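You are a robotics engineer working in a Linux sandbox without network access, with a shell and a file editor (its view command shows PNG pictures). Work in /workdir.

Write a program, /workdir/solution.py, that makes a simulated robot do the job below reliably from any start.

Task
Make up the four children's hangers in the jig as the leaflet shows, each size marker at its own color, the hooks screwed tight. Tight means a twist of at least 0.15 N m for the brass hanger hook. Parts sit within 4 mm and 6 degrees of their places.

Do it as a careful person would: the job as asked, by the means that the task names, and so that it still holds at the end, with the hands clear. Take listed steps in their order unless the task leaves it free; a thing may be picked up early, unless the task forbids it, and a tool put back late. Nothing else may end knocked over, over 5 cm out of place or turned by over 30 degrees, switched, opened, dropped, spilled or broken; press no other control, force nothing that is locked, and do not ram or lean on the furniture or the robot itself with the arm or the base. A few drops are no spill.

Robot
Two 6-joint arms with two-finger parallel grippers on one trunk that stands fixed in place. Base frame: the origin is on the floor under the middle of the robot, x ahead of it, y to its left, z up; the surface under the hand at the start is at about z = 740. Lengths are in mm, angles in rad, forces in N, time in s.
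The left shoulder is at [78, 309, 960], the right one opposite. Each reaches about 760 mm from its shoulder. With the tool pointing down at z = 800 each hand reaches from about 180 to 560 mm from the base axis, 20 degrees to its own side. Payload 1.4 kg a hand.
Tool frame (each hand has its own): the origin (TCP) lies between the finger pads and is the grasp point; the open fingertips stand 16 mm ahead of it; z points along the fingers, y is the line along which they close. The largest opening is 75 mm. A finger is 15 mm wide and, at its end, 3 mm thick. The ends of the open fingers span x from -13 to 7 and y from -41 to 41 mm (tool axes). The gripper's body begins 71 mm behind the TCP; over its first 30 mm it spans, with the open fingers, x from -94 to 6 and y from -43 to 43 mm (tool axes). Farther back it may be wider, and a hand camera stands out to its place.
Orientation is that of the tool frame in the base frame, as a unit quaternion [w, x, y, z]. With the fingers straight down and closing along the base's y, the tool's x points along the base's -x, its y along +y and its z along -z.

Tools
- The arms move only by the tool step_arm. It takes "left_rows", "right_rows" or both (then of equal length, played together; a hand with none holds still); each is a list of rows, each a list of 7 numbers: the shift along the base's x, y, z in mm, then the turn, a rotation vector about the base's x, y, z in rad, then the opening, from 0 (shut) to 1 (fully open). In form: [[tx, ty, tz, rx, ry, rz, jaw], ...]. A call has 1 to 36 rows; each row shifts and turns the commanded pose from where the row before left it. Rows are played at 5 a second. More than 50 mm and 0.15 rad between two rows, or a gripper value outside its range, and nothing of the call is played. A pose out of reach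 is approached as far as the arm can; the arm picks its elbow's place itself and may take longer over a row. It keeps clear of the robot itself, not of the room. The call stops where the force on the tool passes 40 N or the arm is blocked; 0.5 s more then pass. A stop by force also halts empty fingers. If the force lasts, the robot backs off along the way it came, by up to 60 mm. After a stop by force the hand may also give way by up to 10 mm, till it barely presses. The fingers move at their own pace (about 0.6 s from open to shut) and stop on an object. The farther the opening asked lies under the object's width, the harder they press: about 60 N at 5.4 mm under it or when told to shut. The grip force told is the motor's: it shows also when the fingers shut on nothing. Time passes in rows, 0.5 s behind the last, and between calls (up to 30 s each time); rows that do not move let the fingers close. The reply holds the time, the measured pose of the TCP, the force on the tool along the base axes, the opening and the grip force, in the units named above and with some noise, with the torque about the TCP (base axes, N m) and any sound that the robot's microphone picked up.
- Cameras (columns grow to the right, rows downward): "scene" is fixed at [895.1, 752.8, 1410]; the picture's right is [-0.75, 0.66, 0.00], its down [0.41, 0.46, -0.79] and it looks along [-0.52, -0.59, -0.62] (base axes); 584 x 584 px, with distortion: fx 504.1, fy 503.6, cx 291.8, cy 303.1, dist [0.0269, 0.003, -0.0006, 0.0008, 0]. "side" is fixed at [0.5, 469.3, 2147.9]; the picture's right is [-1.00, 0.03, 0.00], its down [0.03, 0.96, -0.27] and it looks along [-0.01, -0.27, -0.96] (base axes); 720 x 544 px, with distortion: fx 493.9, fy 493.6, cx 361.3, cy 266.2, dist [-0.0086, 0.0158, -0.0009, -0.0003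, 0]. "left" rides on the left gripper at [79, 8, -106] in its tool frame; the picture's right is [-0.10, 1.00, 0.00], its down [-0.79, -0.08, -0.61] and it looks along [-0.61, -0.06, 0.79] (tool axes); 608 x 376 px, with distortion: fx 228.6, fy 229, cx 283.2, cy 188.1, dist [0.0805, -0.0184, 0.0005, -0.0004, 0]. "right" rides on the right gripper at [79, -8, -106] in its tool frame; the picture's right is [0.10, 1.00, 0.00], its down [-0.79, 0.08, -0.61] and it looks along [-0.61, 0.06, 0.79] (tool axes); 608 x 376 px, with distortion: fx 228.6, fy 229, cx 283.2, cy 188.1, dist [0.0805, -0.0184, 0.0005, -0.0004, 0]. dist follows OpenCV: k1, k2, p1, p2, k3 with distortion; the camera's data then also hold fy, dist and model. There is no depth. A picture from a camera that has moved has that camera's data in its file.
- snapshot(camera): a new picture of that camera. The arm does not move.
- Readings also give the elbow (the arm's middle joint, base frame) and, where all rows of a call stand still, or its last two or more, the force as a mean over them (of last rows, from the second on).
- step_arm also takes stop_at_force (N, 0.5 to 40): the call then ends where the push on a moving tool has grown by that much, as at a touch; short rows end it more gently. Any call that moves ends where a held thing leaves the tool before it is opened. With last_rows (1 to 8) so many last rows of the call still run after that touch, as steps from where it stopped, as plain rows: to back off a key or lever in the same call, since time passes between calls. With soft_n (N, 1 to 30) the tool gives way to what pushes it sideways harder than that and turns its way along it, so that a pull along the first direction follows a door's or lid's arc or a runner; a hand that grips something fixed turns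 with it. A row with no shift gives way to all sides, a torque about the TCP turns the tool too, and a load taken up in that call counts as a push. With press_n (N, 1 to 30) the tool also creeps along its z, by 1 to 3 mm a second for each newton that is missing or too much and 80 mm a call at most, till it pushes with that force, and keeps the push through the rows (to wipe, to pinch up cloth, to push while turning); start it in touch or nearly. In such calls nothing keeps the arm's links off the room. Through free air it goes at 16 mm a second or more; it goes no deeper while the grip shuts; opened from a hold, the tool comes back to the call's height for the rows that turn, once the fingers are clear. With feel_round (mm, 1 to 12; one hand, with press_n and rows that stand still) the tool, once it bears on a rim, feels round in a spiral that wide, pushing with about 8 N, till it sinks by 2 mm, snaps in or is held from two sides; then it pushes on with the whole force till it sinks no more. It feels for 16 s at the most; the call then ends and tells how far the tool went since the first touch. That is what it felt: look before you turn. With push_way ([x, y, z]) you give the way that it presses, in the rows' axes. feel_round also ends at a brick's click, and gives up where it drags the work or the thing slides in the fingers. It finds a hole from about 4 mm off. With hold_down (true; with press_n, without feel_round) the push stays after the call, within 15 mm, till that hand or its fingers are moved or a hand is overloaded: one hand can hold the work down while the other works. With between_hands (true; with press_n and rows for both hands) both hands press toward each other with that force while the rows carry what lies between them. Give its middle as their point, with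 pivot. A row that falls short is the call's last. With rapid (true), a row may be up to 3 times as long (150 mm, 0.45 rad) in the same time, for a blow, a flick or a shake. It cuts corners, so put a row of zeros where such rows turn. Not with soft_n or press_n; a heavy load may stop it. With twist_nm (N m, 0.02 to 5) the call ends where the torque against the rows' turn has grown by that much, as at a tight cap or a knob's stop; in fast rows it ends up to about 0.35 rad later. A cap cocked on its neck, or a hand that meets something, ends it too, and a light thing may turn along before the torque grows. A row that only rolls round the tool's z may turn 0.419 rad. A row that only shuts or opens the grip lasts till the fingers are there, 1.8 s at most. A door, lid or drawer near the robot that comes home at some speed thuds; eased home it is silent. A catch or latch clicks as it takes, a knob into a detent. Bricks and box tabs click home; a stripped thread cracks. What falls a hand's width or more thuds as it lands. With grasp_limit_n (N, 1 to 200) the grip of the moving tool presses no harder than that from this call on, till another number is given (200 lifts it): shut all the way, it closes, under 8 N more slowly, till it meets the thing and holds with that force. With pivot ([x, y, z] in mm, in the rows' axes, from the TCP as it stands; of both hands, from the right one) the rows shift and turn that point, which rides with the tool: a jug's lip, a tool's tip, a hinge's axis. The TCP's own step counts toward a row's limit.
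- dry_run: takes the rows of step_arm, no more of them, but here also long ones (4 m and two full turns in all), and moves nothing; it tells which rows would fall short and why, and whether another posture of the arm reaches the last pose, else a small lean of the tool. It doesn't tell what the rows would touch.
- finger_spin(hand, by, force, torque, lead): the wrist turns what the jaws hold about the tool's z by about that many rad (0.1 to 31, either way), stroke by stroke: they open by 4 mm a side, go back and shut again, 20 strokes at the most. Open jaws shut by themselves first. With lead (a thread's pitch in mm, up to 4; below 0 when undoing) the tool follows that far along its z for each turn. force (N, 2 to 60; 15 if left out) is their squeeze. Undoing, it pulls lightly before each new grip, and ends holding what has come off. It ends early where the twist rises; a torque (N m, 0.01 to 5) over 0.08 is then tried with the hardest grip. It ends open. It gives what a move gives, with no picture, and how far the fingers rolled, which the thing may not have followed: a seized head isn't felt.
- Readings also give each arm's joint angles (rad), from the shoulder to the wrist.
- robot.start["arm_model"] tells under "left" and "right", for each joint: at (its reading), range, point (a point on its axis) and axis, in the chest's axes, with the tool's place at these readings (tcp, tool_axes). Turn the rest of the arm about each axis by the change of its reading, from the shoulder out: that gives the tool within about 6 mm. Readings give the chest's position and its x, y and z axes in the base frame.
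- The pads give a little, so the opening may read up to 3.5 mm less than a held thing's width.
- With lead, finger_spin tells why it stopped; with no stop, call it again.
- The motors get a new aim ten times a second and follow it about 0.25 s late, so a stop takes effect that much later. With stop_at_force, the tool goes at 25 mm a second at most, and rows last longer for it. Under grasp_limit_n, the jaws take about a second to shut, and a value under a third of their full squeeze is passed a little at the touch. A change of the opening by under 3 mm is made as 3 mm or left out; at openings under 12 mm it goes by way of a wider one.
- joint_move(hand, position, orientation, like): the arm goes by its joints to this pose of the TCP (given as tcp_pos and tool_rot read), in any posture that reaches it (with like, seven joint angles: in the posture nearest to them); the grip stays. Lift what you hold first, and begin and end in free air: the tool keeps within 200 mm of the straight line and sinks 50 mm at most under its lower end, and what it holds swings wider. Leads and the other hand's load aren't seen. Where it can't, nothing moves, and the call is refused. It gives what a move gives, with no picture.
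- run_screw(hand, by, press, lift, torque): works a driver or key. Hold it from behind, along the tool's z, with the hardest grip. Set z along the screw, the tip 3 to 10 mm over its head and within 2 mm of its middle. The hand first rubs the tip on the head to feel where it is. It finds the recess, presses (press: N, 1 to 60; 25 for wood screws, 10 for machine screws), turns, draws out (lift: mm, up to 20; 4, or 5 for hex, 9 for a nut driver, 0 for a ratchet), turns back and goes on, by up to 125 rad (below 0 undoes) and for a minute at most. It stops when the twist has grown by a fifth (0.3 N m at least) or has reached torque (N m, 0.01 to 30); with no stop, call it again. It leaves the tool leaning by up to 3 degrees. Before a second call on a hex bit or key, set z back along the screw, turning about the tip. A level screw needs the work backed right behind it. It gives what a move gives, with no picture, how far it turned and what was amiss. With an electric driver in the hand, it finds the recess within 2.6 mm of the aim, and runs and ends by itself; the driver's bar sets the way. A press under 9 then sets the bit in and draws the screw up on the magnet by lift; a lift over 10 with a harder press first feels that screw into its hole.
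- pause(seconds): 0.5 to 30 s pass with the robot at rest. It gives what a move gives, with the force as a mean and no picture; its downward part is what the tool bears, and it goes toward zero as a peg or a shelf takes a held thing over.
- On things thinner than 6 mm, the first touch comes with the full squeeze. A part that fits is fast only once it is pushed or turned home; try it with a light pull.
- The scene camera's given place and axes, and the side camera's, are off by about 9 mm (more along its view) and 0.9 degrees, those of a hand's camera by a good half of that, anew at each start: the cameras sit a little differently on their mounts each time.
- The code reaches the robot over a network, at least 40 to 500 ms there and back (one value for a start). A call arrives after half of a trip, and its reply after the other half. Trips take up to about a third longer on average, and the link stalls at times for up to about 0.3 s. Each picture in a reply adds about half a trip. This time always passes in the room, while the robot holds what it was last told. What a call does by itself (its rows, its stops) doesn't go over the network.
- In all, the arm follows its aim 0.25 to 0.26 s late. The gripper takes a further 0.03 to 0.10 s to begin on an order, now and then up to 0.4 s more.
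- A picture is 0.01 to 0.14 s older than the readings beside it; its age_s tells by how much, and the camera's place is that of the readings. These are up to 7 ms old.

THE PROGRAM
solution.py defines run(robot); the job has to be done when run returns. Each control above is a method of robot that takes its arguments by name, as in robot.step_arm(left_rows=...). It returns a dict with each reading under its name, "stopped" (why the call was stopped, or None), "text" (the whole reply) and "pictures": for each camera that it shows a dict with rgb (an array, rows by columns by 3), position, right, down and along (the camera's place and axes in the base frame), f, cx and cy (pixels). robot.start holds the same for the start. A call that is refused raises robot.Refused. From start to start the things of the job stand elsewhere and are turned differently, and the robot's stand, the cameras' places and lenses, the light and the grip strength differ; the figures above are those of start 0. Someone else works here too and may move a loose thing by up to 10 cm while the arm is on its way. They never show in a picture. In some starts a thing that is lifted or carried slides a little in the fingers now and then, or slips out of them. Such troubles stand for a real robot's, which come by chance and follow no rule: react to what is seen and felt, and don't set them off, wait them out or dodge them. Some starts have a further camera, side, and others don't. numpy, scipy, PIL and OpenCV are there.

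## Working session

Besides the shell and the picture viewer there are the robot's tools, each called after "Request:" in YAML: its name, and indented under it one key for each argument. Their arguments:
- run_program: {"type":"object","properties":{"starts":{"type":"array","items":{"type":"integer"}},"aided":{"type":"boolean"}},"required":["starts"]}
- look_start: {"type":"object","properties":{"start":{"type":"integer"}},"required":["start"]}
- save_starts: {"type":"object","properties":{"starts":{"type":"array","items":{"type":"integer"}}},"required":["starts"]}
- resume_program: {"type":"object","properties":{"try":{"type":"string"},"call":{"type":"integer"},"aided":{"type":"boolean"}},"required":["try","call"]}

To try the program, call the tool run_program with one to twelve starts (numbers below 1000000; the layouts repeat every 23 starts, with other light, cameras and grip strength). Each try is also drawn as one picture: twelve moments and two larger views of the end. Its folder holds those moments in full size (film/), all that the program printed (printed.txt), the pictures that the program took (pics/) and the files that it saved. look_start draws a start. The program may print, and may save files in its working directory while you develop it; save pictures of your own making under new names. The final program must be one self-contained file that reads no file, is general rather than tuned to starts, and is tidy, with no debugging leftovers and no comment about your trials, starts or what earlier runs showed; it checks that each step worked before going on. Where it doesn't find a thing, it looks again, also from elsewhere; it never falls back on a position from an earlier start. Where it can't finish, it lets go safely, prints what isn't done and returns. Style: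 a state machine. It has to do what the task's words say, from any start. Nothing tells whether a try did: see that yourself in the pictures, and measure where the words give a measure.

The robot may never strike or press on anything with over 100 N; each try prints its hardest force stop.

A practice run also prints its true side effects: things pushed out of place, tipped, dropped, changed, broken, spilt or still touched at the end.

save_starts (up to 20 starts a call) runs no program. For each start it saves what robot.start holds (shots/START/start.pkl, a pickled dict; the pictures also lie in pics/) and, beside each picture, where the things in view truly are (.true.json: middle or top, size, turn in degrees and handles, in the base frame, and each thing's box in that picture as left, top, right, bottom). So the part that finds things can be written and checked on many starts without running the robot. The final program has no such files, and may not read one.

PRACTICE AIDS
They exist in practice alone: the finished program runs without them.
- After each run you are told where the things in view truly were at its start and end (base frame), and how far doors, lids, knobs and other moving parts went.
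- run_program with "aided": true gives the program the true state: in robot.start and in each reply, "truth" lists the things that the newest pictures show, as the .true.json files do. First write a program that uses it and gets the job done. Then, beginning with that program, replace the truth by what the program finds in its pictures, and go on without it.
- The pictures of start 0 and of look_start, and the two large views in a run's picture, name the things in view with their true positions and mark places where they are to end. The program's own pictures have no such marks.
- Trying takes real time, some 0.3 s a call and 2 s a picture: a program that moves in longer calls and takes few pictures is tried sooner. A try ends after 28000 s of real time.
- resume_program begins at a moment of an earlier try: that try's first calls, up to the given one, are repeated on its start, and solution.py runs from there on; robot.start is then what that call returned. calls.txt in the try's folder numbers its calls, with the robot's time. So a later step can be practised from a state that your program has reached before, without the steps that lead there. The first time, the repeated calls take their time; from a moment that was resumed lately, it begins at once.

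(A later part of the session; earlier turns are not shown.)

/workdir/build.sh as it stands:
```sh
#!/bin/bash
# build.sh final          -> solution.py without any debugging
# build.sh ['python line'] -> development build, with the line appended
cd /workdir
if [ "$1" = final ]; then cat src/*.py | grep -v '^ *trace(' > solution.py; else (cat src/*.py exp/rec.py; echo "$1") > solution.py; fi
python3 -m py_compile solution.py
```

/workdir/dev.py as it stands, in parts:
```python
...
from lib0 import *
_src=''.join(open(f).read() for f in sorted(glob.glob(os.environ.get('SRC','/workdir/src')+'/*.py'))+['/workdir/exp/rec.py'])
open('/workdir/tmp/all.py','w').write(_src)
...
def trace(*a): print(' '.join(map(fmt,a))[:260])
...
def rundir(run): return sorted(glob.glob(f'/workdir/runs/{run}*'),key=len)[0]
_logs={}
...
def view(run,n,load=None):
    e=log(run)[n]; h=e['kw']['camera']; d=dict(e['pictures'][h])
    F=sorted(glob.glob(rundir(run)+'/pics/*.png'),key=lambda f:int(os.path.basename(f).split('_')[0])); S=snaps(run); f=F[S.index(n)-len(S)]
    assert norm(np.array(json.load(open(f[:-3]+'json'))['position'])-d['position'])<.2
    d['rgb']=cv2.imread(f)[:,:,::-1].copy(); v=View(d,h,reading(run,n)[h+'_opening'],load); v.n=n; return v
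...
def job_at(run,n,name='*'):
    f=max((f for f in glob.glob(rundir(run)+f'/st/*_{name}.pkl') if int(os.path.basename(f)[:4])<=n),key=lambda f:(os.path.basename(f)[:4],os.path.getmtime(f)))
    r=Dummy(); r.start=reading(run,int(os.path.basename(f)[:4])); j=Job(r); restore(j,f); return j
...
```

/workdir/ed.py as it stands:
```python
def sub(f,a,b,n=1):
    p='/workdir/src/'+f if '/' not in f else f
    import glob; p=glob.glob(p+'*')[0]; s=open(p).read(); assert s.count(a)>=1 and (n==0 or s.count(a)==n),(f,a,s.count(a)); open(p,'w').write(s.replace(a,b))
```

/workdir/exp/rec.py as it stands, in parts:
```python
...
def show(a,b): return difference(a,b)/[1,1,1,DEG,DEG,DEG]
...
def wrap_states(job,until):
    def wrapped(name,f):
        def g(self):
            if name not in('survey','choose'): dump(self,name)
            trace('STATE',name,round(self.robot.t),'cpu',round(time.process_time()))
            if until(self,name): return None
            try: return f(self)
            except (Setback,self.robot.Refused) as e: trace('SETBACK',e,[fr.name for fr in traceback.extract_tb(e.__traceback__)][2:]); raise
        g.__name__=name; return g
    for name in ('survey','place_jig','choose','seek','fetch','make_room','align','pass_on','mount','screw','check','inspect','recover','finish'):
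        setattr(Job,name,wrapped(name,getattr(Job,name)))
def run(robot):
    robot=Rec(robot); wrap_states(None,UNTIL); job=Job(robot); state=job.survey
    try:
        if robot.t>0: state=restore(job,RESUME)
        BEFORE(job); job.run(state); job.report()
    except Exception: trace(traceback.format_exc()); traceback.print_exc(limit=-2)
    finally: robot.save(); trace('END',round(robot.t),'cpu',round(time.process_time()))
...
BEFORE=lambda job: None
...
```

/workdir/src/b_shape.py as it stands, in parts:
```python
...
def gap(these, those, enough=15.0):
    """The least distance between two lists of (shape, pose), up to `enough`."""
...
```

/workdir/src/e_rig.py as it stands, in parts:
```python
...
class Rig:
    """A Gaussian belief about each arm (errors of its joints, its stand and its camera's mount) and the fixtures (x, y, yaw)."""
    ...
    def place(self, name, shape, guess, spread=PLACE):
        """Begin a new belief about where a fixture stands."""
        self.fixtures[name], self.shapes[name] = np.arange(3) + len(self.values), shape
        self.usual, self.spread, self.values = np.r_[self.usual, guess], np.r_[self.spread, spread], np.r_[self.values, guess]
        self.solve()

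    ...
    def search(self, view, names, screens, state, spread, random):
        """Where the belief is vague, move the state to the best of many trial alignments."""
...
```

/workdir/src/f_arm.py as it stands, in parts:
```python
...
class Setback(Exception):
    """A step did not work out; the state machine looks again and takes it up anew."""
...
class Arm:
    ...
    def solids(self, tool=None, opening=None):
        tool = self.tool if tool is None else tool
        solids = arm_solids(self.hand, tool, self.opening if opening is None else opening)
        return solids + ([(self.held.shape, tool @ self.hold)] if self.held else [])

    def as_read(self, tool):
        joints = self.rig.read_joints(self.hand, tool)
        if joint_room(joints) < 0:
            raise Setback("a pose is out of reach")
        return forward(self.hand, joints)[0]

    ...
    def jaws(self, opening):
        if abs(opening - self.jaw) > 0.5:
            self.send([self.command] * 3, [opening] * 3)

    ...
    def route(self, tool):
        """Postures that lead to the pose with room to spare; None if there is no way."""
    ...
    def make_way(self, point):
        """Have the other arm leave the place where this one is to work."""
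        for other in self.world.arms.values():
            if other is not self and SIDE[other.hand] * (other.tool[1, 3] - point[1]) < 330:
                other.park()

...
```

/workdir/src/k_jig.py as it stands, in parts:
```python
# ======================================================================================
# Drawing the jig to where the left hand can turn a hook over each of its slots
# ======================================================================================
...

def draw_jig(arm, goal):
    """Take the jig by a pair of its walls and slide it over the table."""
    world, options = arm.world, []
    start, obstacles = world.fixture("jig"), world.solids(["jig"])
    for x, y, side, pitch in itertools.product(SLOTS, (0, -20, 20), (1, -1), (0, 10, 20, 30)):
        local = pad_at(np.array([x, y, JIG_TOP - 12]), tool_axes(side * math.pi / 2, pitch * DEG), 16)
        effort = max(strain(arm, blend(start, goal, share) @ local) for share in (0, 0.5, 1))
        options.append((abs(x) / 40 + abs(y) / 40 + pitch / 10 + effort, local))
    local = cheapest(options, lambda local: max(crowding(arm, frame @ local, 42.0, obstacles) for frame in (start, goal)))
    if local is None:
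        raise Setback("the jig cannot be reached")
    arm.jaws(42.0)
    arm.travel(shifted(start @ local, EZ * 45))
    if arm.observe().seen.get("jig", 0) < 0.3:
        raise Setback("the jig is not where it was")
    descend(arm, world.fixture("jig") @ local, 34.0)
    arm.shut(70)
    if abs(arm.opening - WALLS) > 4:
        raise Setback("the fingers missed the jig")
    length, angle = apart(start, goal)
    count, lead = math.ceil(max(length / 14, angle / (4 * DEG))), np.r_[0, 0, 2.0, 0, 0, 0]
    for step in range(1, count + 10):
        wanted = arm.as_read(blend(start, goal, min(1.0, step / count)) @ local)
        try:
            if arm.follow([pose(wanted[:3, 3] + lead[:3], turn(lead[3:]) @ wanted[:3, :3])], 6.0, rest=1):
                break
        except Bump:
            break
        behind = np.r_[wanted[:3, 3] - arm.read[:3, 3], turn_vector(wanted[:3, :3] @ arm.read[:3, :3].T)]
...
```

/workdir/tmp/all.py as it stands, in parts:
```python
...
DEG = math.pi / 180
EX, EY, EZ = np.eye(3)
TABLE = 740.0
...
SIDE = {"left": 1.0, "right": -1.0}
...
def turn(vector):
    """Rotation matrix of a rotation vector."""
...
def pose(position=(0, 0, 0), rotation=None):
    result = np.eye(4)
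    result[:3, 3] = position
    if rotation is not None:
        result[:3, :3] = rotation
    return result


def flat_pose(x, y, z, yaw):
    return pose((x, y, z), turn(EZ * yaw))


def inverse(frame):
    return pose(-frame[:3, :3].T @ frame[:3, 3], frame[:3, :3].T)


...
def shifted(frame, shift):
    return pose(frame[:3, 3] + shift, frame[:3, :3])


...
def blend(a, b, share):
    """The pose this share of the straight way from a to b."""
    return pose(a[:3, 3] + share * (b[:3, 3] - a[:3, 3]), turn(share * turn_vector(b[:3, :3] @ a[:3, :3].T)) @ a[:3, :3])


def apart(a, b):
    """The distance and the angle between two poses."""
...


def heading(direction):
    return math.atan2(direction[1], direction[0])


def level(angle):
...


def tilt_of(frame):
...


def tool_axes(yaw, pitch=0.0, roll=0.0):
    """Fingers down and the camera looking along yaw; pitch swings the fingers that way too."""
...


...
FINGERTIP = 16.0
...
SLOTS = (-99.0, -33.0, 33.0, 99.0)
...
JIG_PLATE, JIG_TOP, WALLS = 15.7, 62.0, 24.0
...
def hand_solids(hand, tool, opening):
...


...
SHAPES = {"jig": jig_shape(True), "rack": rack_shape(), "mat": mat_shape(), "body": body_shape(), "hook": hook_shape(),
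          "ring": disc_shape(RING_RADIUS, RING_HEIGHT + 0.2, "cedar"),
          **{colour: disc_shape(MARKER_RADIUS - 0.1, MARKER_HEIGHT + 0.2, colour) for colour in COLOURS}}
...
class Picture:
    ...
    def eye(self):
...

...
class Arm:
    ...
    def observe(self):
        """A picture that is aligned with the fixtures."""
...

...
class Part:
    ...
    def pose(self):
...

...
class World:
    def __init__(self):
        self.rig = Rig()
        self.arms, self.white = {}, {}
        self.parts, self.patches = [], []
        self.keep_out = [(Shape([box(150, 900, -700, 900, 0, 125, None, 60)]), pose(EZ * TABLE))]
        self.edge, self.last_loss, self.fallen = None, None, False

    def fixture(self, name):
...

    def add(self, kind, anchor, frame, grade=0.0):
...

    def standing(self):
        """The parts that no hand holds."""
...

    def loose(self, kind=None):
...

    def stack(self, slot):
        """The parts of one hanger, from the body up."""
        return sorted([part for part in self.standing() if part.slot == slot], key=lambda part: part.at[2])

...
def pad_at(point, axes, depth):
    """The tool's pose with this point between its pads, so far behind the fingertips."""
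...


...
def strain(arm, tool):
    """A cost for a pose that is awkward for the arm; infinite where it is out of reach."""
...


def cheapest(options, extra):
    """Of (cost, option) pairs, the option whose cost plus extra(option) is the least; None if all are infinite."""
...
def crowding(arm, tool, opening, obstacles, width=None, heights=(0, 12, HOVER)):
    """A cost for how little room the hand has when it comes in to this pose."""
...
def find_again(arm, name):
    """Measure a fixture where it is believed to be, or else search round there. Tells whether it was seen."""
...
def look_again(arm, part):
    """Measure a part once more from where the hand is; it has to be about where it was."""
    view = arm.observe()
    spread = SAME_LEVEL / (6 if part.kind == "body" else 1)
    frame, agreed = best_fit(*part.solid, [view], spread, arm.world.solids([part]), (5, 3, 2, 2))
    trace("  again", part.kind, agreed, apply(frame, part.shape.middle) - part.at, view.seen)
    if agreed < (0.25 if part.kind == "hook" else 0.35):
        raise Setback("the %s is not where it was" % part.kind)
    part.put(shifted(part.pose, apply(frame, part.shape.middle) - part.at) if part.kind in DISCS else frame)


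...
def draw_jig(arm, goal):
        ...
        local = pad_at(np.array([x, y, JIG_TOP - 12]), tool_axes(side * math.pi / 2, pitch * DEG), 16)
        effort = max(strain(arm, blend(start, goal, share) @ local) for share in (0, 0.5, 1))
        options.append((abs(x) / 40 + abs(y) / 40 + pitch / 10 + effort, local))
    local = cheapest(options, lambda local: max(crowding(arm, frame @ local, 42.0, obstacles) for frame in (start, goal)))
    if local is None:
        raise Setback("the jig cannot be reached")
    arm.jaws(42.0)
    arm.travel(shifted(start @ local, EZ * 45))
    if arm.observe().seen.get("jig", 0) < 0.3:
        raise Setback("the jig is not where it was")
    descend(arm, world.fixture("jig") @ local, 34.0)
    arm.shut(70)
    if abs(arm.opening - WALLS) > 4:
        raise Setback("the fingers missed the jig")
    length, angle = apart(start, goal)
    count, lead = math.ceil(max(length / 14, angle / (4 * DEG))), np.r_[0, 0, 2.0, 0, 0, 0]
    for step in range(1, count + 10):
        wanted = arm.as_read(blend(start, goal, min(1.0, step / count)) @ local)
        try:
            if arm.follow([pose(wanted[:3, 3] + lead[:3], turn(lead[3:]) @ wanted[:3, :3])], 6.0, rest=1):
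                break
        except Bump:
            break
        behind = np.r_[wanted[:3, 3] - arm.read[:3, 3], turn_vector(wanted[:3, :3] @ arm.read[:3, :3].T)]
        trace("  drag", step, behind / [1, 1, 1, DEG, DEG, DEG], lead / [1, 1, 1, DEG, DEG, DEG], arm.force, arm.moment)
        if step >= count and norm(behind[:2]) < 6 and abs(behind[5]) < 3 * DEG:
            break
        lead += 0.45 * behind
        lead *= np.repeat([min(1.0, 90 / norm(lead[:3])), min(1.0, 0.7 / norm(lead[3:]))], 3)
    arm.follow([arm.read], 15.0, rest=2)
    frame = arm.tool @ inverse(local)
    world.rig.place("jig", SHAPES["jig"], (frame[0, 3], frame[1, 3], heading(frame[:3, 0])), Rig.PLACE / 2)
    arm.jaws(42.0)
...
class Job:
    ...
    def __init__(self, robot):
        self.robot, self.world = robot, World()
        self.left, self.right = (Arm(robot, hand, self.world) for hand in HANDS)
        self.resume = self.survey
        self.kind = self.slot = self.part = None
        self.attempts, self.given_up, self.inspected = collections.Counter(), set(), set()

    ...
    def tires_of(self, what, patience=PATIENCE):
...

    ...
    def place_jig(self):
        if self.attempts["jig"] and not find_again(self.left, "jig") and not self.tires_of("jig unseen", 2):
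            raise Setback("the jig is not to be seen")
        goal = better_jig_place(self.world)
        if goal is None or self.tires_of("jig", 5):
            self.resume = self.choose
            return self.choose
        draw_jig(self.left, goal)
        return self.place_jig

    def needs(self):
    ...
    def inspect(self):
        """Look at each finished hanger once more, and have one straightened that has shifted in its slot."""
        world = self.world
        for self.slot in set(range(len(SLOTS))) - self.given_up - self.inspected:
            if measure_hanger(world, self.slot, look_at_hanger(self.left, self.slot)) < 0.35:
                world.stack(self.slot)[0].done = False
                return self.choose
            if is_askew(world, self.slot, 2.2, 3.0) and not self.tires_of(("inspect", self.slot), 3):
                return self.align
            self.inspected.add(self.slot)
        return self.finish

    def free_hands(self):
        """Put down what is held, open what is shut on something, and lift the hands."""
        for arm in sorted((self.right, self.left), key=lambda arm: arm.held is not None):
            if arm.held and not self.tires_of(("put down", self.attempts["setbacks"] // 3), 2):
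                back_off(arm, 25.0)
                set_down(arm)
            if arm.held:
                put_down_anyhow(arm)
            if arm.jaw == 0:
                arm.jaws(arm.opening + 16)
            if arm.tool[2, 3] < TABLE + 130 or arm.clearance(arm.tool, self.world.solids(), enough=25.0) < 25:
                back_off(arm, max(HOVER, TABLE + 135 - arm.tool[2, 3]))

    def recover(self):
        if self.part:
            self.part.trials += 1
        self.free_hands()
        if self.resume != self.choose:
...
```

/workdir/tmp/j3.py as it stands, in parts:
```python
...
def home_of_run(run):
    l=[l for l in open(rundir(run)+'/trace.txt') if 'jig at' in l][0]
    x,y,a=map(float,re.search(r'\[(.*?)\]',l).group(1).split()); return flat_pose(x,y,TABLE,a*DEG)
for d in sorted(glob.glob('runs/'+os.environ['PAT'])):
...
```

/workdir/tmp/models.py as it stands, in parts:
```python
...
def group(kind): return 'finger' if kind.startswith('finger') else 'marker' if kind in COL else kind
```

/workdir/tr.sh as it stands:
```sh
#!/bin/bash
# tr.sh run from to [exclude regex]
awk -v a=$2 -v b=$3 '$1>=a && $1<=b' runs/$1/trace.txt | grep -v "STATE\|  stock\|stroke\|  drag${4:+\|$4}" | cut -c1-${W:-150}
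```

```bash
cd /workdir && sed -n 1,27p src/l_mount.py; sed -n 62,75p src/l_mount.py; cat src/e_rig.py
```

```text
# ======================================================================================
# Putting a hanger together
# ======================================================================================

# Heights of the parts' origins over the body's foot when they are home.
SEATS = {"body": 0.0, "ring": BODY_TOP + 4.2, **dict.fromkeys(COLOURS, BODY_TOP + 16.7), "hook": BODY_TOP + 24.8}
HOPS = [(0, 0)] + [tuple(level(angle * DEG)[:2] * radius) for radius, angles in (
    (2.0, (0, 180, 60, 240, 120, 300)), (3.7, (0, 180, 30, 210, 150, 330, 90, 270, 60, 240, 120, 300))) for angle in angles]
TWIST = 0.27
IN_SLOT = np.array([4, 4, 2, 3 * DEG, 3 * DEG, 2 * DEG])
ROCKED = np.array([8, 8, 4, 5 * DEG, 5 * DEG, 2 * DEG])


def as_one(parts):
    """Parts as one shape, and its pose."""
    frame = parts[0].pose
    return Group([(part.shape, inverse(frame) @ part.pose) for part in parts]), frame


def measure_hanger(world, slot, views, spread=IN_SLOT):
    """Move a hanger to where the views show it. Gives the share of its edges that agree."""
    parts, screens = world.stack(slot), world.solids(world.stack(slot))
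    shape, before = as_one(parts)
    frame, agreed = best_fit(shape, before, views, spread, screens, (3, 2, 2))
    if agreed < 0.55 and len(views) > 1:
def look_at_hanger(arm, slot, sides=(-55, 0, 55)):
    return look_round(arm, apply(slot_poses(arm.world, slot)[0], EZ * 70), 185.0, sides)


def hold_over(arm, slot, height, doubtful=False):
    """Bring the held part over its place and measure it there. Gives the pose at which it is to meet that place.

    When in doubt, or when things do not show where they should, the jig and the hanger are measured anew first."""
    world, kind = arm.world, arm.held.kind

    def base():
        return world.fixture("jig") if kind == "body" else world.stack(slot)[0].pose

    for _ in range(3):


# ======================================================================================
# Calibration: the arms' errors and the fixtures' places, from the hand cameras' pictures
# ======================================================================================

class View(Picture):
    """A hand camera's picture together with the state of its arm."""

    numbers = itertools.count()

    def __init__(self, data, hand, opening, load=None):
        super().__init__(data)
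        self.hand, self.opening, self.load = hand, opening, load
        self.joints = backward(hand, self.told @ inverse(MOUNT[hand]))
        self.tool = self.told @ inverse(MOUNT[hand])
        self.number, self.give = next(View.numbers), np.zeros(6)
        self.seen = {}

    def fingers(self):
        return [(FINGERS[k], self.tool @ pose(EY * k * self.opening / 2)) for k in (-1, 1)]

    def mask_gripper(self, grow, fingers=True, load=True):
        back = inverse(self.camera)
        self.blind = self.cover(PALM, back @ self.tool, grow)
        for shape, place in self.fingers() if fingers else []:
            self.blind |= self.cover(shape, back @ place, grow)
        if load and self.load:
            self.blind |= self.cover(self.load[0], back @ self.tool @ self.load[1], grow + 3)


class Rig:
    """A Gaussian belief about each arm (errors of its joints, its stand and its camera's mount) and the fixtures (x, y, yaw)."""

    JOINTS, STAND, CAMERA = slice(0, 14), slice(14, 20), slice(20, 26)
    USUAL = np.r_[[0.0] * 6, np.array([0.045, 0.06, 0.5, 0.8, 0.12, 0, 0, 0]) * DEG, 0, 0, -1.8, 0, -0.8 * DEG, 0, [0.0] * 6]
    ARM = np.r_[np.array([0.5, 0.6, 0.6, 2.3, 1.5, 3.2, 0.03, 0.1, 0.2, 0.3, 0.08, 0.8, 3.5, 0.4]) * DEG,
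                9, 6, 2, np.array([0.25, 0.3, 0.1]) * DEG, [3.8] * 3, [0.3 * DEG] * 3]
    STRETCHED = np.array([[1, 0, 0, 0, 0, 0], [0, -0.47, 1, -0.3, 0, 0], [0, 0, 0, 1, 0, 0]]).T
    GIVE = np.array([0.07, 0.07, 0.07, 0.09, 0.09, 0.15]) * DEG
    PLACE = np.array([20.0, 20.0, 5 * DEG])
    PIXEL = 0.8

    def __init__(self):
        size = len(self.ARM)
        self.index = {hand: np.arange(size) + k * size for k, hand in enumerate(HANDS)}
        self.usual, self.spread = np.tile(self.USUAL, 2), np.tile(self.ARM, 2)
        self.values, self.sureness = self.usual, np.diag(self.spread ** -2.0)
        self.fixtures, self.shapes, self.lessons = {}, {}, {}
        self.give = {hand: np.zeros(6) for hand in HANDS}

    def copy(self):
        twin = copy.copy(self)
        vars(twin).update({name: value.copy() for name, value in vars(self).items()})
        return twin

    def place(self, name, shape, guess, spread=PLACE):
        """Begin a new belief about where a fixture stands."""
        self.fixtures[name], self.shapes[name] = np.arange(3) + len(self.values), shape
        self.usual, self.spread, self.values = np.r_[self.usual, guess], np.r_[self.spread, spread], np.r_[self.values, guess]
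        self.solve()

    def pose_of(self, name, values=None):
        x, y, yaw = (self.values if values is None else values)[self.fixtures[name]]
        return flat_pose(x, y, TABLE, yaw)

    def bends(self, hand, joints):
        """How much each error term bends each joint: offsets, sag, the wrist's play, and what grows as the arm stretches."""
        torques, stretch = gravity_torques(hand, joints), max(0.0, 1.5 - joints[2]) ** 2
        return np.c_[np.eye(6), np.diag(torques)[:, 1:5], np.eye(6)[5] * np.clip(torques[5] / 0.05, -1, 1), self.STRETCHED * stretch]

    def joint_errors(self, hand, joints):
        return self.bends(hand, joints) @ self.values[self.index[hand][self.JOINTS]] + self.give[hand]

    def stand(self, hand, values):
        """How an arm is displaced as a whole."""
        return nudge(pose(arm_base(hand)), values[self.index[hand][self.STAND]]) @ pose(-arm_base(hand))

    def tool_at(self, hand, joints):
        """The tool's true pose at these joint readings."""
        return self.stand(hand, self.values) @ forward(hand, joints + self.joint_errors(hand, joints))[0]

    def true_tool(self, hand, read):
        joints = backward(hand, read)
        return read if joints is None else self.tool_at(hand, joints)

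    def read_joints(self, hand, tool):
        """The joint readings at which the tool truly has this pose; None if there are none."""
        read = true = backward(hand, inverse(self.stand(hand, self.values)) @ tool)
        for _ in range(0 if true is None else 2 if true[2] > 1.3 else 5):
            read = true - self.joint_errors(hand, read)
        return read

    def set_view(self, view, values):
        """Put the view where these values say; gives the twists of its tool and of its camera alone, per value."""
        own, bends, stand = self.index[view.hand], self.bends(view.hand, view.joints), self.stand(view.hand, values)
        tool, points, axes = forward(view.hand, view.joints + bends @ values[own[self.JOINTS]] + view.give)
        view.tool = stand @ tool
        view.camera = view.tool @ nudge(MOUNT[view.hand], values[own[self.CAMERA]])
        arm, mount = np.zeros((2, 6, len(values) + 6))
        arm[:, -6:] = twist_about(apply(stand, points), axes @ stand[:3, :3].T).T
        arm[:, own[self.JOINTS]] = arm[:, -6:] @ bends
        arm[:, own[self.STAND]] = twists_at(apply(stand, arm_base(view.hand)))
        mount[:, own[self.CAMERA]] = twists_at(view.eye, view.camera[:3, :3])
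        return arm, mount

    def refresh(self, views):
        for view in views:
            self.set_view(view, self.values)

    def targets(self, view, values, names, screens):
        """For each name: its marks in this view, and their twist against the camera per value."""
        arm, mount = self.set_view(view, values)
        result = {}
        for name in names:
            if name == "fingers":
                pair = view.fingers()
                result[name] = Marks.join([view.visible(*pair[k], [pair[1 - k]]) for k in (0, 1)]), -mount
            else:
                frame, own = self.pose_of(name, values), np.zeros_like(arm)
                own[:, self.fixtures[name]] = twists_at(frame[:3, 3])[:, [0, 1, 5]]
                others = [(self.shapes[n], self.pose_of(n, values)) for n in self.fixtures if n != name]
                result[name] = view.visible(self.shapes[name], frame, others + screens(self, values)), own - arm - mount
        return {name: pair for name, pair in result.items() if len(pair[0]) >= 25}

    def solve(self):
        """Weigh all lessons together; one that is at odds with the rest counts for less."""
        size = len(self.values)
        lessons = [(np.pad(rows, ((0, 0), (0, size - rows.shape[1]))), sides) for rows, sides in self.lessons.values()]
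        for strictness in (0.0, 0.05, 0.3, 0.3):
            self.sureness, evidence = np.diag(self.spread ** -2.0), self.usual / self.spread ** 2
            for rows, sides in lessons:
                weight = 1 / (1 + strictness * np.mean((rows @ self.values - sides) ** 2)) ** 1.5
                self.sureness += weight * rows.T @ rows
                evidence += weight * rows.T @ sides
            self.values = np.linalg.solve(self.sureness, evidence)

    def search(self, view, names, screens, state, spread, random):
        """Where the belief is vague, move the state to the best of many trial alignments."""
        for name in names:
            view.give = state[-6:]
            target = self.targets(view, state[:-6], [name], screens).get(name)
            if target is None:
                continue
            marks, twists = target
            marks = marks[marks.tint.any(1)]
            marks = marks[::max(1, len(marks) // 90)]
            cover = twists @ spread @ twists.T
            trials = random.multivariate_normal(np.zeros(6), cover, 1200, method="eigh")
            moves = view.project(marks.at + trials[:40, None, :3] + np.cross(trials[:40, None, 3:], marks.at)) - view.project(marks.at)
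            doubt = math.sqrt(np.mean(moves ** 2)) if len(marks) > 15 else 0.0
            if doubt < 1.2:
                continue
            width, best, scale = float(np.clip(0.5 * doubt, 2, 10)), np.zeros((1, 6)), 1.0
            for _ in range(5):
                tried = np.vstack([best, best[random.integers(len(best), size=len(trials))] + trials * scale])
                merit = view.contrast(marks, tried, width)
                best = tried[np.argsort(-merit)[:10]]
                trials = random.permutation(trials)[:500]
                width, scale = max(1.5, 0.62 * width), 0.55 * scale
            if merit.max() > 0.3:
                gain = spread @ twists.T @ np.linalg.inv(cover + 1e-9 * np.diag(np.diag(cover)))
                state = state + gain @ best[0]
                spread = spread - 0.97 * gain @ twists @ spread
        return state

    def align(self, view, names, screens, state, prior):
        """Lay the fixtures on the view's edges. Gives a merit, how well each agrees, and equations for the state."""
        mean, seen = np.r_[self.values, np.zeros(6)], {}
        for span in (4, 3, 2.5, 2, 2):
            view.give = state[-6:]
            rows, sides, merit, seen = [np.zeros((0, len(mean)))], [np.zeros(0)], 0.0, {}
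            for name, (marks, twists) in self.targets(view, state[:-6], names, screens).items():
                errors, slopes, weights = view.match(marks, span)
                seen[name] = agreement(errors, weights)
                merit += seen[name] * math.sqrt(len(marks))
                if span > 2 or seen[name] > 0.38:
                    roots = np.sqrt(weights / (1 + weights.sum() / 150)) / self.PIXEL
                    q, r = np.linalg.qr(twist_slopes(marks, slopes) * roots[:, None])
                    rows.append(r @ twists)
                    sides.append(rows[-1] @ state - q.T @ (errors * roots))
            rows, sides = np.vstack(rows), np.concatenate(sides)
            state = np.linalg.solve(prior + rows.T @ rows, prior @ mean + rows.T @ sides)
        return merit, seen, rows, sides

    def learn(self, view, names, screens=lambda rig, values: []):
        """Align the view with these fixtures and keep what it shows. view.seen tells how well each agreed."""
        starts = [] if view.number not in self.lessons else [np.r_[self.values, view.give]]
        self.lessons.pop(view.number, None)
        self.solve()
        mean, random, results = np.r_[self.values, np.zeros(6)], np.random.default_rng(view.number), []
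        self.set_view(view, self.values)
        view.mask_gripper(4, "fingers" not in names)
        for doubt in (1.3, 1.3, 2.0, 3.0):
            prior = np.pad(self.sureness / doubt ** 2, (0, 6))
            prior[-6:, -6:] = np.diag((2 * doubt * self.GIVE) ** -2.0)
            state = starts.pop() if starts else self.search(view, random.permutation(names), screens, mean, np.linalg.inv(prior), random)
            results.append(self.align(view, names, screens, state, prior))
            if min(results[-1][1].values(), default=1) > 0.52:
                break
        _, view.seen, rows, sides = max(results, key=lambda result: result[0])
        play = rows[:, -6:] * self.GIVE
        whiten = np.linalg.inv(np.linalg.cholesky(np.eye(len(rows)) + play @ play.T))
        if len(rows):
            self.lessons[view.number] = whiten @ rows[:, :-6], whiten @ sides
            self.solve()
        view.give = self.GIVE * (play.T @ whiten.T @ whiten @ (sides - rows[:, :-6] @ self.values))
        self.give[view.hand] = view.give
        self.set_view(view, self.values)
        view.mask_gripper(3)
```

```bash
cd /workdir && cp -r src tmp/src_027 && grep -n "^def gap" -A22 src/b_shape.py; cat > tmp/p2.py <<'E'
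from ed import sub
s=open('src/k_jig.py').read()
a=s.index('def draw_jig('); b=s.index('    arm.jaws(42.0)\n    arm.travel')
new='''def ways_back(world, home):
    """Poses at or toward the jig's old place to which it can be slid with the hangers in it, the best first."""
    start = world.fixture("jig")
    load = [(SHAPES["jig"], np.eye(4))] + [(part.shape, inverse(start) @ part.pose) for part in world.mounted()]
    others = [(SHAPES[name], world.fixture(name)) for name in ("rack", "mat")] + [part.solid for part in world.loose()]

    def room(place):
        return gap([(shape, place @ local) for shape, local in load], others, 8.0)

    shifts = [np.zeros(3)] + [level(angle * DEG) * length for length in (14, 28) for angle in range(0, 360, 45)]
    goals = [shifted(blend(start, home, share), shift) for share in (1, 0.8, 0.6, 0.4) for shift in shifts]
    for goal in sorted(goals, key=lambda goal: displacement(goal, home)):
        if displacement(goal, home) < displacement(start, home) - 0.3:
            if all(room(blend(start, goal, share)) > room(start) - 2 for share in np.linspace(1, 0, 12)):
                yield goal


def displacement(frame, home):
    """How far a fixture is from its place; up to 1 is near enough."""
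    length, angle = apart(frame, home)
    return max(length / 34, angle / (22 * DEG))


def wall_grips(loaded):
    """Costs and poses of the tool in the jig's frame, across a pair of walls: from their end if hangers are in it."""
    stances = itertools.product((-29, -35, -41), (50, 55, 60)) if loaded else itertools.product((0, -20, 20), (0, 10, 20, 30))
    for (y, pitch), x, side in itertools.product(stances, SLOTS, (1, -1)):
        local = pad_at(np.array([x, side * y, JIG_TOP - (3 if loaded else 12)]), tool_axes(side * math.pi / 2, pitch * DEG), FINGERTIP)
        yield abs(x) / 40 + abs(y) / (5 if loaded else 40) + pitch / 10, local


def jig_grip(arm, goal):
    """The best grip with which the arm can slide the jig to this pose, or None."""
    world = arm.world
    start, hangers, others = world.fixture("jig"), [part.solid for part in world.mounted()], world.solids(["jig"] + world.mounted())
    places = [blend(start, goal, share) for share in np.linspace(0, 1, 5)]

    def extra(local):
        leaning = [hand_solids(arm.hand, start @ local @ pose(rotation=turn(EY * lean * DEG)), WALLS) for lean in (-5, 5)]
        if any(gap(hand, hangers, 3.0) < 3 for hand in leaning):
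            return np.inf
        return max(crowding(arm, start @ local, 42.0, hangers), *(crowding(arm, place @ local, 42.0, others) for place in places))

    return cheapest([(cost + max(strain(arm, place @ local) for place in places), local) for cost, local in wall_grips(bool(hangers))], extra)


def slide_jig(arm, local, goal):
    """Take the jig with this grip and slide it over the table; the arm is soft, so its aim has to lead."""
    world, start = arm.world, arm.world.fixture("jig")
    arm.make_way(start[:3, 3])
'''
s=s[:a]+new+s[b:]
s=s.replace("count, lead = math.ceil(max(length / 14, angle / (4 * DEG))), np.r_","count, lead = math.ceil(max(length / 14, angle / (4 * DEG)) * (2 if world.mounted() else 1)), np.r_")
s=s.replace("# Drawing the jig to where the left hand can turn a hook over each of its slots","# Sliding the jig to where the left hand can turn a hook over each slot, and back again")
open('src/k_jig.py','w').write(s)
sub('g_','''    def stack(self, slot):''','''    def mounted(self):
        return [part for part in self.standing() if part.slot is not None]

    def stack(self, slot):''')
sub('m_','''        draw_jig(self.left, goal)
        return self.place_jig
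''','''        before, grip = self.world.fixture("jig"), jig_grip(self.left, goal)
        if grip is None:
            raise Setback("the jig cannot be reached")
        slide_jig(self.left, grip, goal)
        self.jig_home = before if self.jig_home is None else self.jig_home
        return self.place_jig
''')
sub('m_',"self.kind = self.slot = self.part = None","self.kind = self.slot = self.part = self.jig_home = None")
sub('m_','''            self.inspected.add(self.slot)
        return self.finish
''','''            self.inspected.add(self.slot)
        return self.put_jig_back

    def jig_is_out(self):
        return self.jig_home is not None and displacement(self.world.fixture("jig"), self.jig_home) > 1

    def put_jig_back(self):
        """Slide the jig back to where it stood; the hangers are then looked over again."""
        if not self.jig_is_out() or self.tires_of("jig back", 5):
            return self.finish
        for goal, arm in ((goal, arm) for goal in ways_back(self.world, self.jig_home) for arm in (self.left, self.right)):
            grip = jig_grip(arm, goal)
            if grip is not None:
                self.part = None
                self.inspected.clear()
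                slide_jig(arm, grip, goal)
                find_again(self.left, "jig")
                return self.inspect
        return self.finish
''')
s=open('exp/rec.py').read().replace("'inspect','recover'","'inspect','put_jig_back','recover'"); open('exp/rec.py','w').write(s)
E
PYTHONPATH=. python3 tmp/p2.py; cat > tmp/j4.py <<'E'
from dev import *
import dev,re
def home_of_run(run):
    l=[l for l in open(rundir(run)+'/trace.txt') if 'jig at' in l][0]
    x,y,a=map(float,re.search(r'\[(.*?)\]',l).group(1).split()); return flat_pose(x,y,TABLE,a*DEG)
for d in sorted(glob.glob('runs/'+os.environ['PAT'])):
    run=os.path.basename(d); j=job_at(run,9999); w=j.world; j.jig_home=home=home_of_run(run); out=[]; t=time.time()
    def slide(arm,local,goal):
        start=w.fixture('jig')
        for o in w.arms.values():
            if o is not arm: o.read=o.command=o.as_read(pose((230, 100 + 380 * SIDE[o.hand], 1000), tool_axes(0)))
        arm.opening=42
        out.append('%s %s p%d route %s -> %.1f'%(arm.hand,local[:3,3].round(),180-tilt_of(local)/DEG+.5,arm.route(shifted(start@local,EZ*45)) is not None,displacement(goal,home)))
        w.rig.place("jig", SHAPES["jig"], (goal[0, 3], goal[1, 3], heading(goal[:3, 0])), Rig.PLACE / 2)
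    dev.slide_jig=slide; dev.find_again=lambda *a:None
    d0=displacement(w.fixture('jig'),home)
    while j.put_jig_back()!=j.finish: pass
    print(run,'%.1f'%d0,out,'%.0fs'%(time.time()-t),{p.anchor for p in w.mounted()}); dev._logs.clear()
E
PAT='024_*' python3 -c "exec(open('tmp/j4.py').read())"; rm -rf tmp/mix; cp -r src tmp/mix; cp tmp/src_023/e_rig.py tmp/src_023/f_arm.py tmp/mix; SRC=tmp/mix PAT='023_*' python3 -c "exec(open('tmp/j4.py').read())"
```

```text
186:def gap(these, those, enough=15.0):
187-    """The least distance between two lists of (shape, pose), up to `enough`."""
188-    for a, at in these:
189-        middle = apply(at, a.middle)
190-        for b, bt in those:
191-            if norm(apply(bt, b.middle) - middle) < a.radius + b.radius + enough:
192-                relative = inverse(bt) @ at
193-                enough = b.distance(apply(relative, a.points), enough)
194-                enough = a.distance(apply(inverse(relative), b.points), enough)
195-    return enough
196-
197-
198-def lowest(solids):
199-    return min((shape.points @ frame[2, :3]).min() + frame[2, 3] for shape, frame in solids)
024_start1 3.5 ['right [ 33. -29.  59.] p60 route True -> 0.0'] 1s {'jig'}
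024_start12 2.4 ['right [33. 29. 59.] p60 route True -> 0.0'] 1s {'jig'}
024_start20 1.6 ['left [-33. -29.  59.] p60 route True -> 0.0'] 1s {'jig'}
024_start25 2.7 ['left [-99.  29.  59.] p60 route True -> 0.5'] 2s {'jig'}
023_start1 3.5 ['right [ 33. -29.  59.] p60 route True -> 0.0'] 1s {'jig'}
023_start12 2.4 ['right [-33.  29.  59.] p60 route True -> 0.0'] 0s {'jig'}
023_start14 0.1 [] 0s {'jig'}
023_start15 2.5 ['left [-33. -29.  59.] p60 route True -> 0.0'] 2s {'jig'}
023_start17 2.2 ['left [-33. -29.  59.] p60 route True -> 0.0'] 1s {'jig'}
023_start19 1.4 ['left [33. 29. 59.] p60 route True -> 0.0'] 2s {'jig'}
023_start20 1.7 ['left [-33. -29.  59.] p60 route True -> 0.0'] 1s {'jig'}
023_start21 1.1 ['right [-33.  29.  59.] p60 route True -> 0.0'] 1s {'jig'}
023_start22 2.8 ['left [ 33. -29.  59.] p60 route True -> 0.0'] 2s {'jig'}
023_start23 3.1 ['left [ 33. -29.  59.] p60 route True -> 0.0'] 0s {'jig'}
023_start25 2.7 ['left [-99.  29.  59.] p60 route True -> 0.5'] 2s {'jig'}
023_start30 2.8 ['left [-33. -29.  59.] p60 route True -> 0.0'] 1s {'jig'}
```

```bash
cd /workdir && cat > tmp/p3.py <<'E'
from ed import sub
sub('m_','''        before, grip = self.world.fixture("jig"), jig_grip(self.left, goal)
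''','''        grip = jig_grip(self.left, goal)
''')
sub('m_','''        self.jig_home = before if self.jig_home is None else self.jig_home
''','')
sub('m_',"self.kind = self.slot = self.part = self.jig_home = None","self.kind = self.slot = self.part = None")
sub('m_','''return self.jig_home is not None and displacement(self.world.fixture("jig"), self.jig_home) > 1''','''return self.world.jig_home is not None and displacement(self.world.fixture("jig"), self.world.jig_home) > 1''')
sub('m_',"ways_back(self.world, self.jig_home)","ways_back(self.world)")
sub('k_',"def ways_back(world, home):","def ways_back(world):")
sub('k_','''    start = world.fixture("jig")
    load''','''    start, home = world.fixture("jig"), world.jig_home
    load''')
sub('k_','''        raise Setback("the fingers missed the jig")
''','''        raise Setback("the fingers missed the jig")
    world.jig_home = start if world.jig_home is None else world.jig_home
''')
sub('k_','''    if arm.observe().seen.get("jig", 0) < 0.3:
''','''    view = arm.observe()
    trace("slide", arm.hand, local[:3, 3], view.seen, show(start, world.fixture("jig")), show(start, goal))
    if view.seen.get("jig", 0) < 0.3:
''')
sub('k_',"arm.force, arm.moment)","arm.force, arm.moment, arm.opening)")
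sub('g_',"self.edge, self.last_loss, self.fallen = None, None, False","self.edge = self.jig_home = self.last_loss = None\n        self.fallen = False")
s=open('exp/rec.py').read()+'''
def set_home(job,run):
    import re
    l=[l for l in open(f'/workdir/runs/{run}/trace.txt') if 'jig at' in l][0]
    x,y,a=map(float,re.search(r'\\[(.*?)\\]',l).group(1).split()); job.world.jig_home=flat_pose(x,y,TABLE,a*DEG)
'''
s=s.replace("BEFORE(job); job.run(state)","state=BEFORE(job) or state; job.run(state)")
open('exp/rec.py','w').write(s)
E
PYTHONPATH=. python3 tmp/p3.py; ./build.sh "RESUME='/workdir/runs/024_start12/st/1391_finish.pkl'; BEFORE=lambda job: set_home(job,'024_start12') or job.put_jig_back; UNTIL=lambda job,name: job.attempts['setbacks']>6"
```

```text
(no output)
```

Request:
resume_program:
  try: "024_start12"
  call: 1391
  aided: true

```text
start 12: the program ran to its end; ended at 3017 s after 77 calls; force stops 0; side effects: none; picture: runs/028_start12/film.png
truly, at the start (base frame, mm): hanger jig middle [404.0, 251.0, 771.0], turned 168.0 degrees; hanger body middle [429.0, 604.0, 795.0], turned 2.0 degrees; cedar ring middle [364.0, 93.0, 751.0], turned -29.0 degrees; pink size marker middle [502.0, -111.0, 756.0], turned -71.0 degrees; hanger body middle [430.0, 564.0, 795.0], turned 2.0 degrees; cedar ring middle [407.0, -32.0, 752.0], turned 87.0 degrees; yellow size marker middle [435.0, 83.0, 756.0], turned -60.0 degrees; hanger body middle [432.0, 524.0, 795.0], turned 2.0 degrees; cedar ring middle [355.0, -80.0, 752.0], turned -172.0 degrees; green size marker middle [460.0, -127.0, 756.0], turned -117.0 degrees; hanger body middle [434.0, 484.0, 795.0], turned 2.0 degrees; cedar ring middle [348.0, -158.0, 752.0], turned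 102.0 degrees; blue size marker middle [469.0, -12.0, 756.0], turned 34.0 degrees; brass hanger hook middle [606.0, 90.0, 745.0], turned 23.0 degrees; brass hanger hook middle [585.0, 30.0, 749.0], turned -69.0 degrees; brass hanger hook middle [518.0, -78.0, 788.0], turned 0.0 degrees
truly, at the end (base frame, mm): hanger jig middle [403.0, 250.0, 771.0], turned 164.0 degrees; hanger body middle [308.0, 277.0, 803.0], turned 73.0 degrees; cedar ring middle [497.0, 223.0, 822.0], turned 49.0 degrees; pink size marker middle [497.0, 223.0, 835.0], turned 133.0 degrees; hanger body middle [371.0, 259.0, 803.0], turned 73.0 degrees; cedar ring middle [372.0, 259.0, 822.0], turned -131.0 degrees; yellow size marker middle [434.0, 241.0, 835.0], turned 16.0 degrees; hanger body middle [434.0, 241.0, 803.0], turned 73.0 degrees; cedar ring middle [434.0, 240.0, 822.0], turned -30.0 degrees; green size marker middle [372.0, 259.0, 835.0], turned 18.0 degrees; hanger body middle [498.0, 222.0, 803.0], turned 74.0 degrees; cedar ring middle [308.0, 277.0, 822.0], turned -132.0 degrees; blue size marker middle [307.0, 276.0, 835.0], turned -160.0 degrees; brass hanger hook middle [371.0, 259.0, 883.0], turned -107.0 degrees; brass hanger hook middle [308.0, 277.0, 883.0], turned -110.0 degrees; brass hanger hook middle [434.0, 240.0, 883.0], turned -107.0 degrees
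All four hangers are made up.
```

```bash
cd /workdir; W=150 ./tr.sh 028_start12 1391 1700 | head -70
```

```text
1398 slide right [33. 29.2 58.6] {jig:0.69 rack:0.96} [-0. 0. 0. 0. 0. 0.] [-37.6 -1.4 0. 0. 0. 52.2]
1443 seen jig ({jig:0.66 rack:1.00 mat:0.93} {jig:0.63 rack:0.99 mat:0.96} {jig:0.69 mat:0.88}) [ 0.9 0.2 0. 0. 0. -2.4]
1449   hanger 0 0.85 moved [-0.5 0.2 0.5] off [-0.2 0.5 0.7 -0.3 -0.2 -0.2]
1455   hanger 1 0.72 moved [-0.1 0.3 0. ] off [-0.3 0.1 0.5 -0.1 -0. -0.6]
1461   hanger 2 0.75 moved [ 0.1 0.2 -0.2] off [-0.1 -0.2 0.3 0. -0.2 -0.5]
1467   hanger 3 0.80 moved [-0.1 0.2 -0.1] off [-0.4 0.2 0.1 0.1 -0. -0.6]
1468 END 3017 cpu 14
```

```bash
cd /workdir && grep "drag" runs/028_start12/trace.txt | awk 'NR%3==1' | cut -c1-150; ./build.sh "RESUME='/workdir/runs/024_start25/st/1456_finish.pkl'; BEFORE=lambda job: set_home(job,'024_start25') or job.put_jig_back; UNTIL=lambda job,name: job.attempts['setbacks']>6"
```

```text
1407   drag 1 [-1. 0.3 -0.4 -0.8 0.5 1.1] [0. 0. 2. 0. 0. 0.] [ 0.9 4.9 -1.4] [-0.5 -0.1 -0.5] 23.90
1410   drag 4 [ 2.2 0.2 0. -0.6 -0.8 1. ] [ 0.6 0.7 1.6 -0.9 0.1 1.5] [-3.8 0.5 -1.3] [-0.1 -0.3 -1.1] 24.40
1413   drag 7 [ 0.2 -0.8 -0.4 -0.7 -0.6 0.6] [ 2.7 0.2 1.8 -1.8 -1. 2.9] [-3.1 8.2 -1.3] [-0.3 0.2 -1.4] 24.80
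1416   drag 10 [-0.7 -1.2 -0.3 -0.6 -0.2 0.4] [ 2.3 -0.9 1.4 -2.5 -1.7 3.4] [-2.1 6.5 -0.4] [ 0. 0.1 -1.1] 24.60
1419   drag 13 [-0.3 0.6 -0.4 0.2 -0.3 -0. ] [ 1.5 -1.9 1. -3. -2.1 3.9] [-2.1 4.7 -0.7] [ 0.1 0.1 -1.1] 24.50
1422   drag 16 [-0.2 0.2 -0.1 0.1 -0.1 0.3] [ 1.2 -1.8 0.6 -2.9 -2.5 4.1] [-3.7 0.8 -0.7] [ 0.2 0. -1.2] 24.50
1425   drag 19 [-0.4 0.3 -0.4 0.5 -0.3 -0.3] [ 0.9 -1.6 0.1 -2.7 -2.8 4.4] [-1.7 5.6 0.2] [ 0.1 0.1 -1.2] 24.60
1428   drag 22 [-0.6 0.2 -0.4 0.3 -0.2 0. ] [ 0.7 -1.7 -0.3 -2.3 -3.2 4.4] [-3.8 2.7 0.4] [ 0.1 0.1 -1.3] 24.80
1431   drag 25 [0.2 0.2 0.2 0.6 0.1 0.2] [ 0. -1.6 -0.7 -1.9 -3.5 4.6] [-2.1 3.5 3.5] [-0.2 0.7 -1.3] 24.80
```

Request:
resume_program:
  try: "024_start25"
  call: 1456
  aided: true

```text
start 25: the program ran to its end; ended at 3149 s after 68 calls; force stops 0; side effects: none; picture: runs/029_start25/film.png
truly, at the start (base frame, mm): hanger jig middle [462.0, 193.0, 771.0], turned -9.0 degrees; hanger body middle [428.0, 462.0, 795.0], turned -3.0 degrees; cedar ring middle [344.0, -81.0, 752.0], turned 164.0 degrees; pink size marker middle [485.0, -191.0, 756.0], turned 101.0 degrees; hanger body middle [425.0, 422.0, 795.0], turned -3.0 degrees; cedar ring middle [499.0, -46.0, 749.0], turned 36.0 degrees; yellow size marker middle [475.0, -114.0, 756.0], turned 124.0 degrees; hanger body middle [423.0, 382.0, 795.0], turned -3.0 degrees; cedar ring middle [485.0, -270.0, 752.0], turned -78.0 degrees; green size marker middle [423.0, -267.0, 756.0], turned 64.0 degrees; hanger body middle [421.0, 342.0, 795.0], turned -3.0 degrees; cedar ring middle [329.0, -194.0, 749.0], turned -99.0 degrees; blue size marker middle [395.0, -160.0, 756.0], turned 45.0 degrees; brass hanger hook middle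 [557.0, -55.0, 750.0], turned 152.0 degrees; brass hanger hook middle [572.0, -140.0, 745.0], turned 168.0 degrees; brass hanger hook middle [518.0, -228.0, 788.0], turned 0.0 degrees
truly, at the end (base frame, mm): hanger jig middle [449.0, 186.0, 771.0], turned 5.0 degrees; hanger body middle [547.0, 195.0, 803.0], turned -85.0 degrees; cedar ring middle [547.0, 195.0, 823.0], turned 168.0 degrees; pink size marker middle [350.0, 179.0, 835.0], turned -12.0 degrees; hanger body middle [482.0, 189.0, 803.0], turned -85.0 degrees; cedar ring middle [482.0, 189.0, 822.0], turned 33.0 degrees; yellow size marker middle [416.0, 184.0, 835.0], turned 97.0 degrees; hanger body middle [416.0, 184.0, 803.0], turned -85.0 degrees; cedar ring middle [350.0, 178.0, 822.0], turned -39.0 degrees; green size marker middle [482.0, 188.0, 835.0], turned 28.0 degrees; hanger body middle [351.0, 178.0, 803.0], turned -85.0 degrees; cedar ring middle [416.0, 183.0, 822.0], turned -131.0 degrees; blue size marker middle [547.0, 195.0, 835.0], turned 52.0 degrees; brass hanger hook middle [547.0, 196.0, 883.0], turned 92.0 degrees; brass hanger hook middle [482.0, 189.0, 883.0], turned 95.0 degrees; brass hanger hook middle [416.0, 184.0, 883.0], turned 95.0 degrees
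All four hangers are made up.
```

```bash
cd /workdir; W=150 ./tr.sh 029_start25 1391 1700 | head -70;  grep "drag" runs/029_start25/trace.txt | awk 'NR%3==1' | cut -c1-150
```

```text
1459 slide left [-99. 29.2 58.6] {jig:0.66 mat:0.50} [ 0. -0. 0. 0. 0. -0.] [ 62.7 -7. 0. 0. 0. -48.2]
1499 seen jig ({jig:0.62} {jig:0.59 rack:0.99 mat:0.40} {jig:0.65 rack:0.76 mat:0.01}) [ 1.1 -0. 0. 0. 0. 1.5]
1505   hanger 0 0.62 moved [-0. 0.1 0.5] off [-0.3 -0.1 1.3 -0.2 0.1 0.9]
1511   hanger 1 0.63 moved [-0.7 0.4 0.6] off [-0.3 -0.8 0.6 0.1 -0. -0.1]
1517   hanger 2 0.78 moved [-0.8 -0.1 -0.8] off [-0.2 -0.4 0.4 0.2 -0. -0. ]
1523   hanger 3 0.82 moved [-0.6 1.3 0.1] off [-1.2 -0.3 0.1 0.1 -0.4 0.1]
1524 END 3149 cpu 26
1466   drag 1 [ 1.5 0.1 -0.4 0.2 -0.5 -0.5] [0. 0. 2. 0. 0. 0.] [-2.8 -4.6 -2.1] [ 0.3 -0.5 0.6] 23.90
1469   drag 4 [ 2.9 2.7 -0. 1.2 -1.5 -0.3] [ 3.5 0.5 1.7 0.7 -1.3 -0.7] [-6.5 -5.8 2.7] [ 0.5 -0.1 1.1] 24.60
1472   drag 7 [ 1.6 1.2 -0.1 0.8 -0.9 -0.4] [ 6.7 3.4 1.6 2.2 -3.2 -1.1] [-7.8 -3.3 4.2] [ 0.2 -0. 1.2] 24.60
1475   drag 10 [ 2. -0.2 -0.5 -0.2 -0.8 -0.2] [ 8.8 4.3 1.6 2.9 -4.3 -1.4] [-5.1 -3.8 0.4] [-0. -0.1 1.1] 24.60
1478   drag 13 [ 1.1 1.2 0.2 0.4 -0.7 0.2] [11.2 5.3 1.2 3. -5.3 -1.6] [-6.4 -5.1 5.4] [0.2 0.1 1.2] 24.60
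1481   drag 16 [ 1.8 0.3 0.1 -0.3 -0.6 0.3] [12.9 6.2 1.4 3.2 -6. -1.3] [-6.1 -5.3 2.8] [0.2 0.2 0.9] 24.60
1484   drag 19 [ 2.9 0.1 0.5 -0.3 -0.8 0. ] [15.9 6. 1.5 3. -6.9 -1.1] [-6.2 -0.8 7.8] [0.2 0.2 0.7] 24.60
1487   drag 22 [ 2.4 -0.6 0.1 -0.7 -0.5 -0.4] [19.8 5.6 2. 2.7 -7.9 -1.3] [-8.6 -1.1 3.6] [-0. -0.1 0.6] 24.40
1490   drag 25 [ 0.3 -2.4 0.1 -1. -0.3 -0. ] [21.9 4. 2. 1.6 -8.4 -1.6] [-7.3 -1. -0.2] [-0.1 -0.1 0.6] 24.20
```

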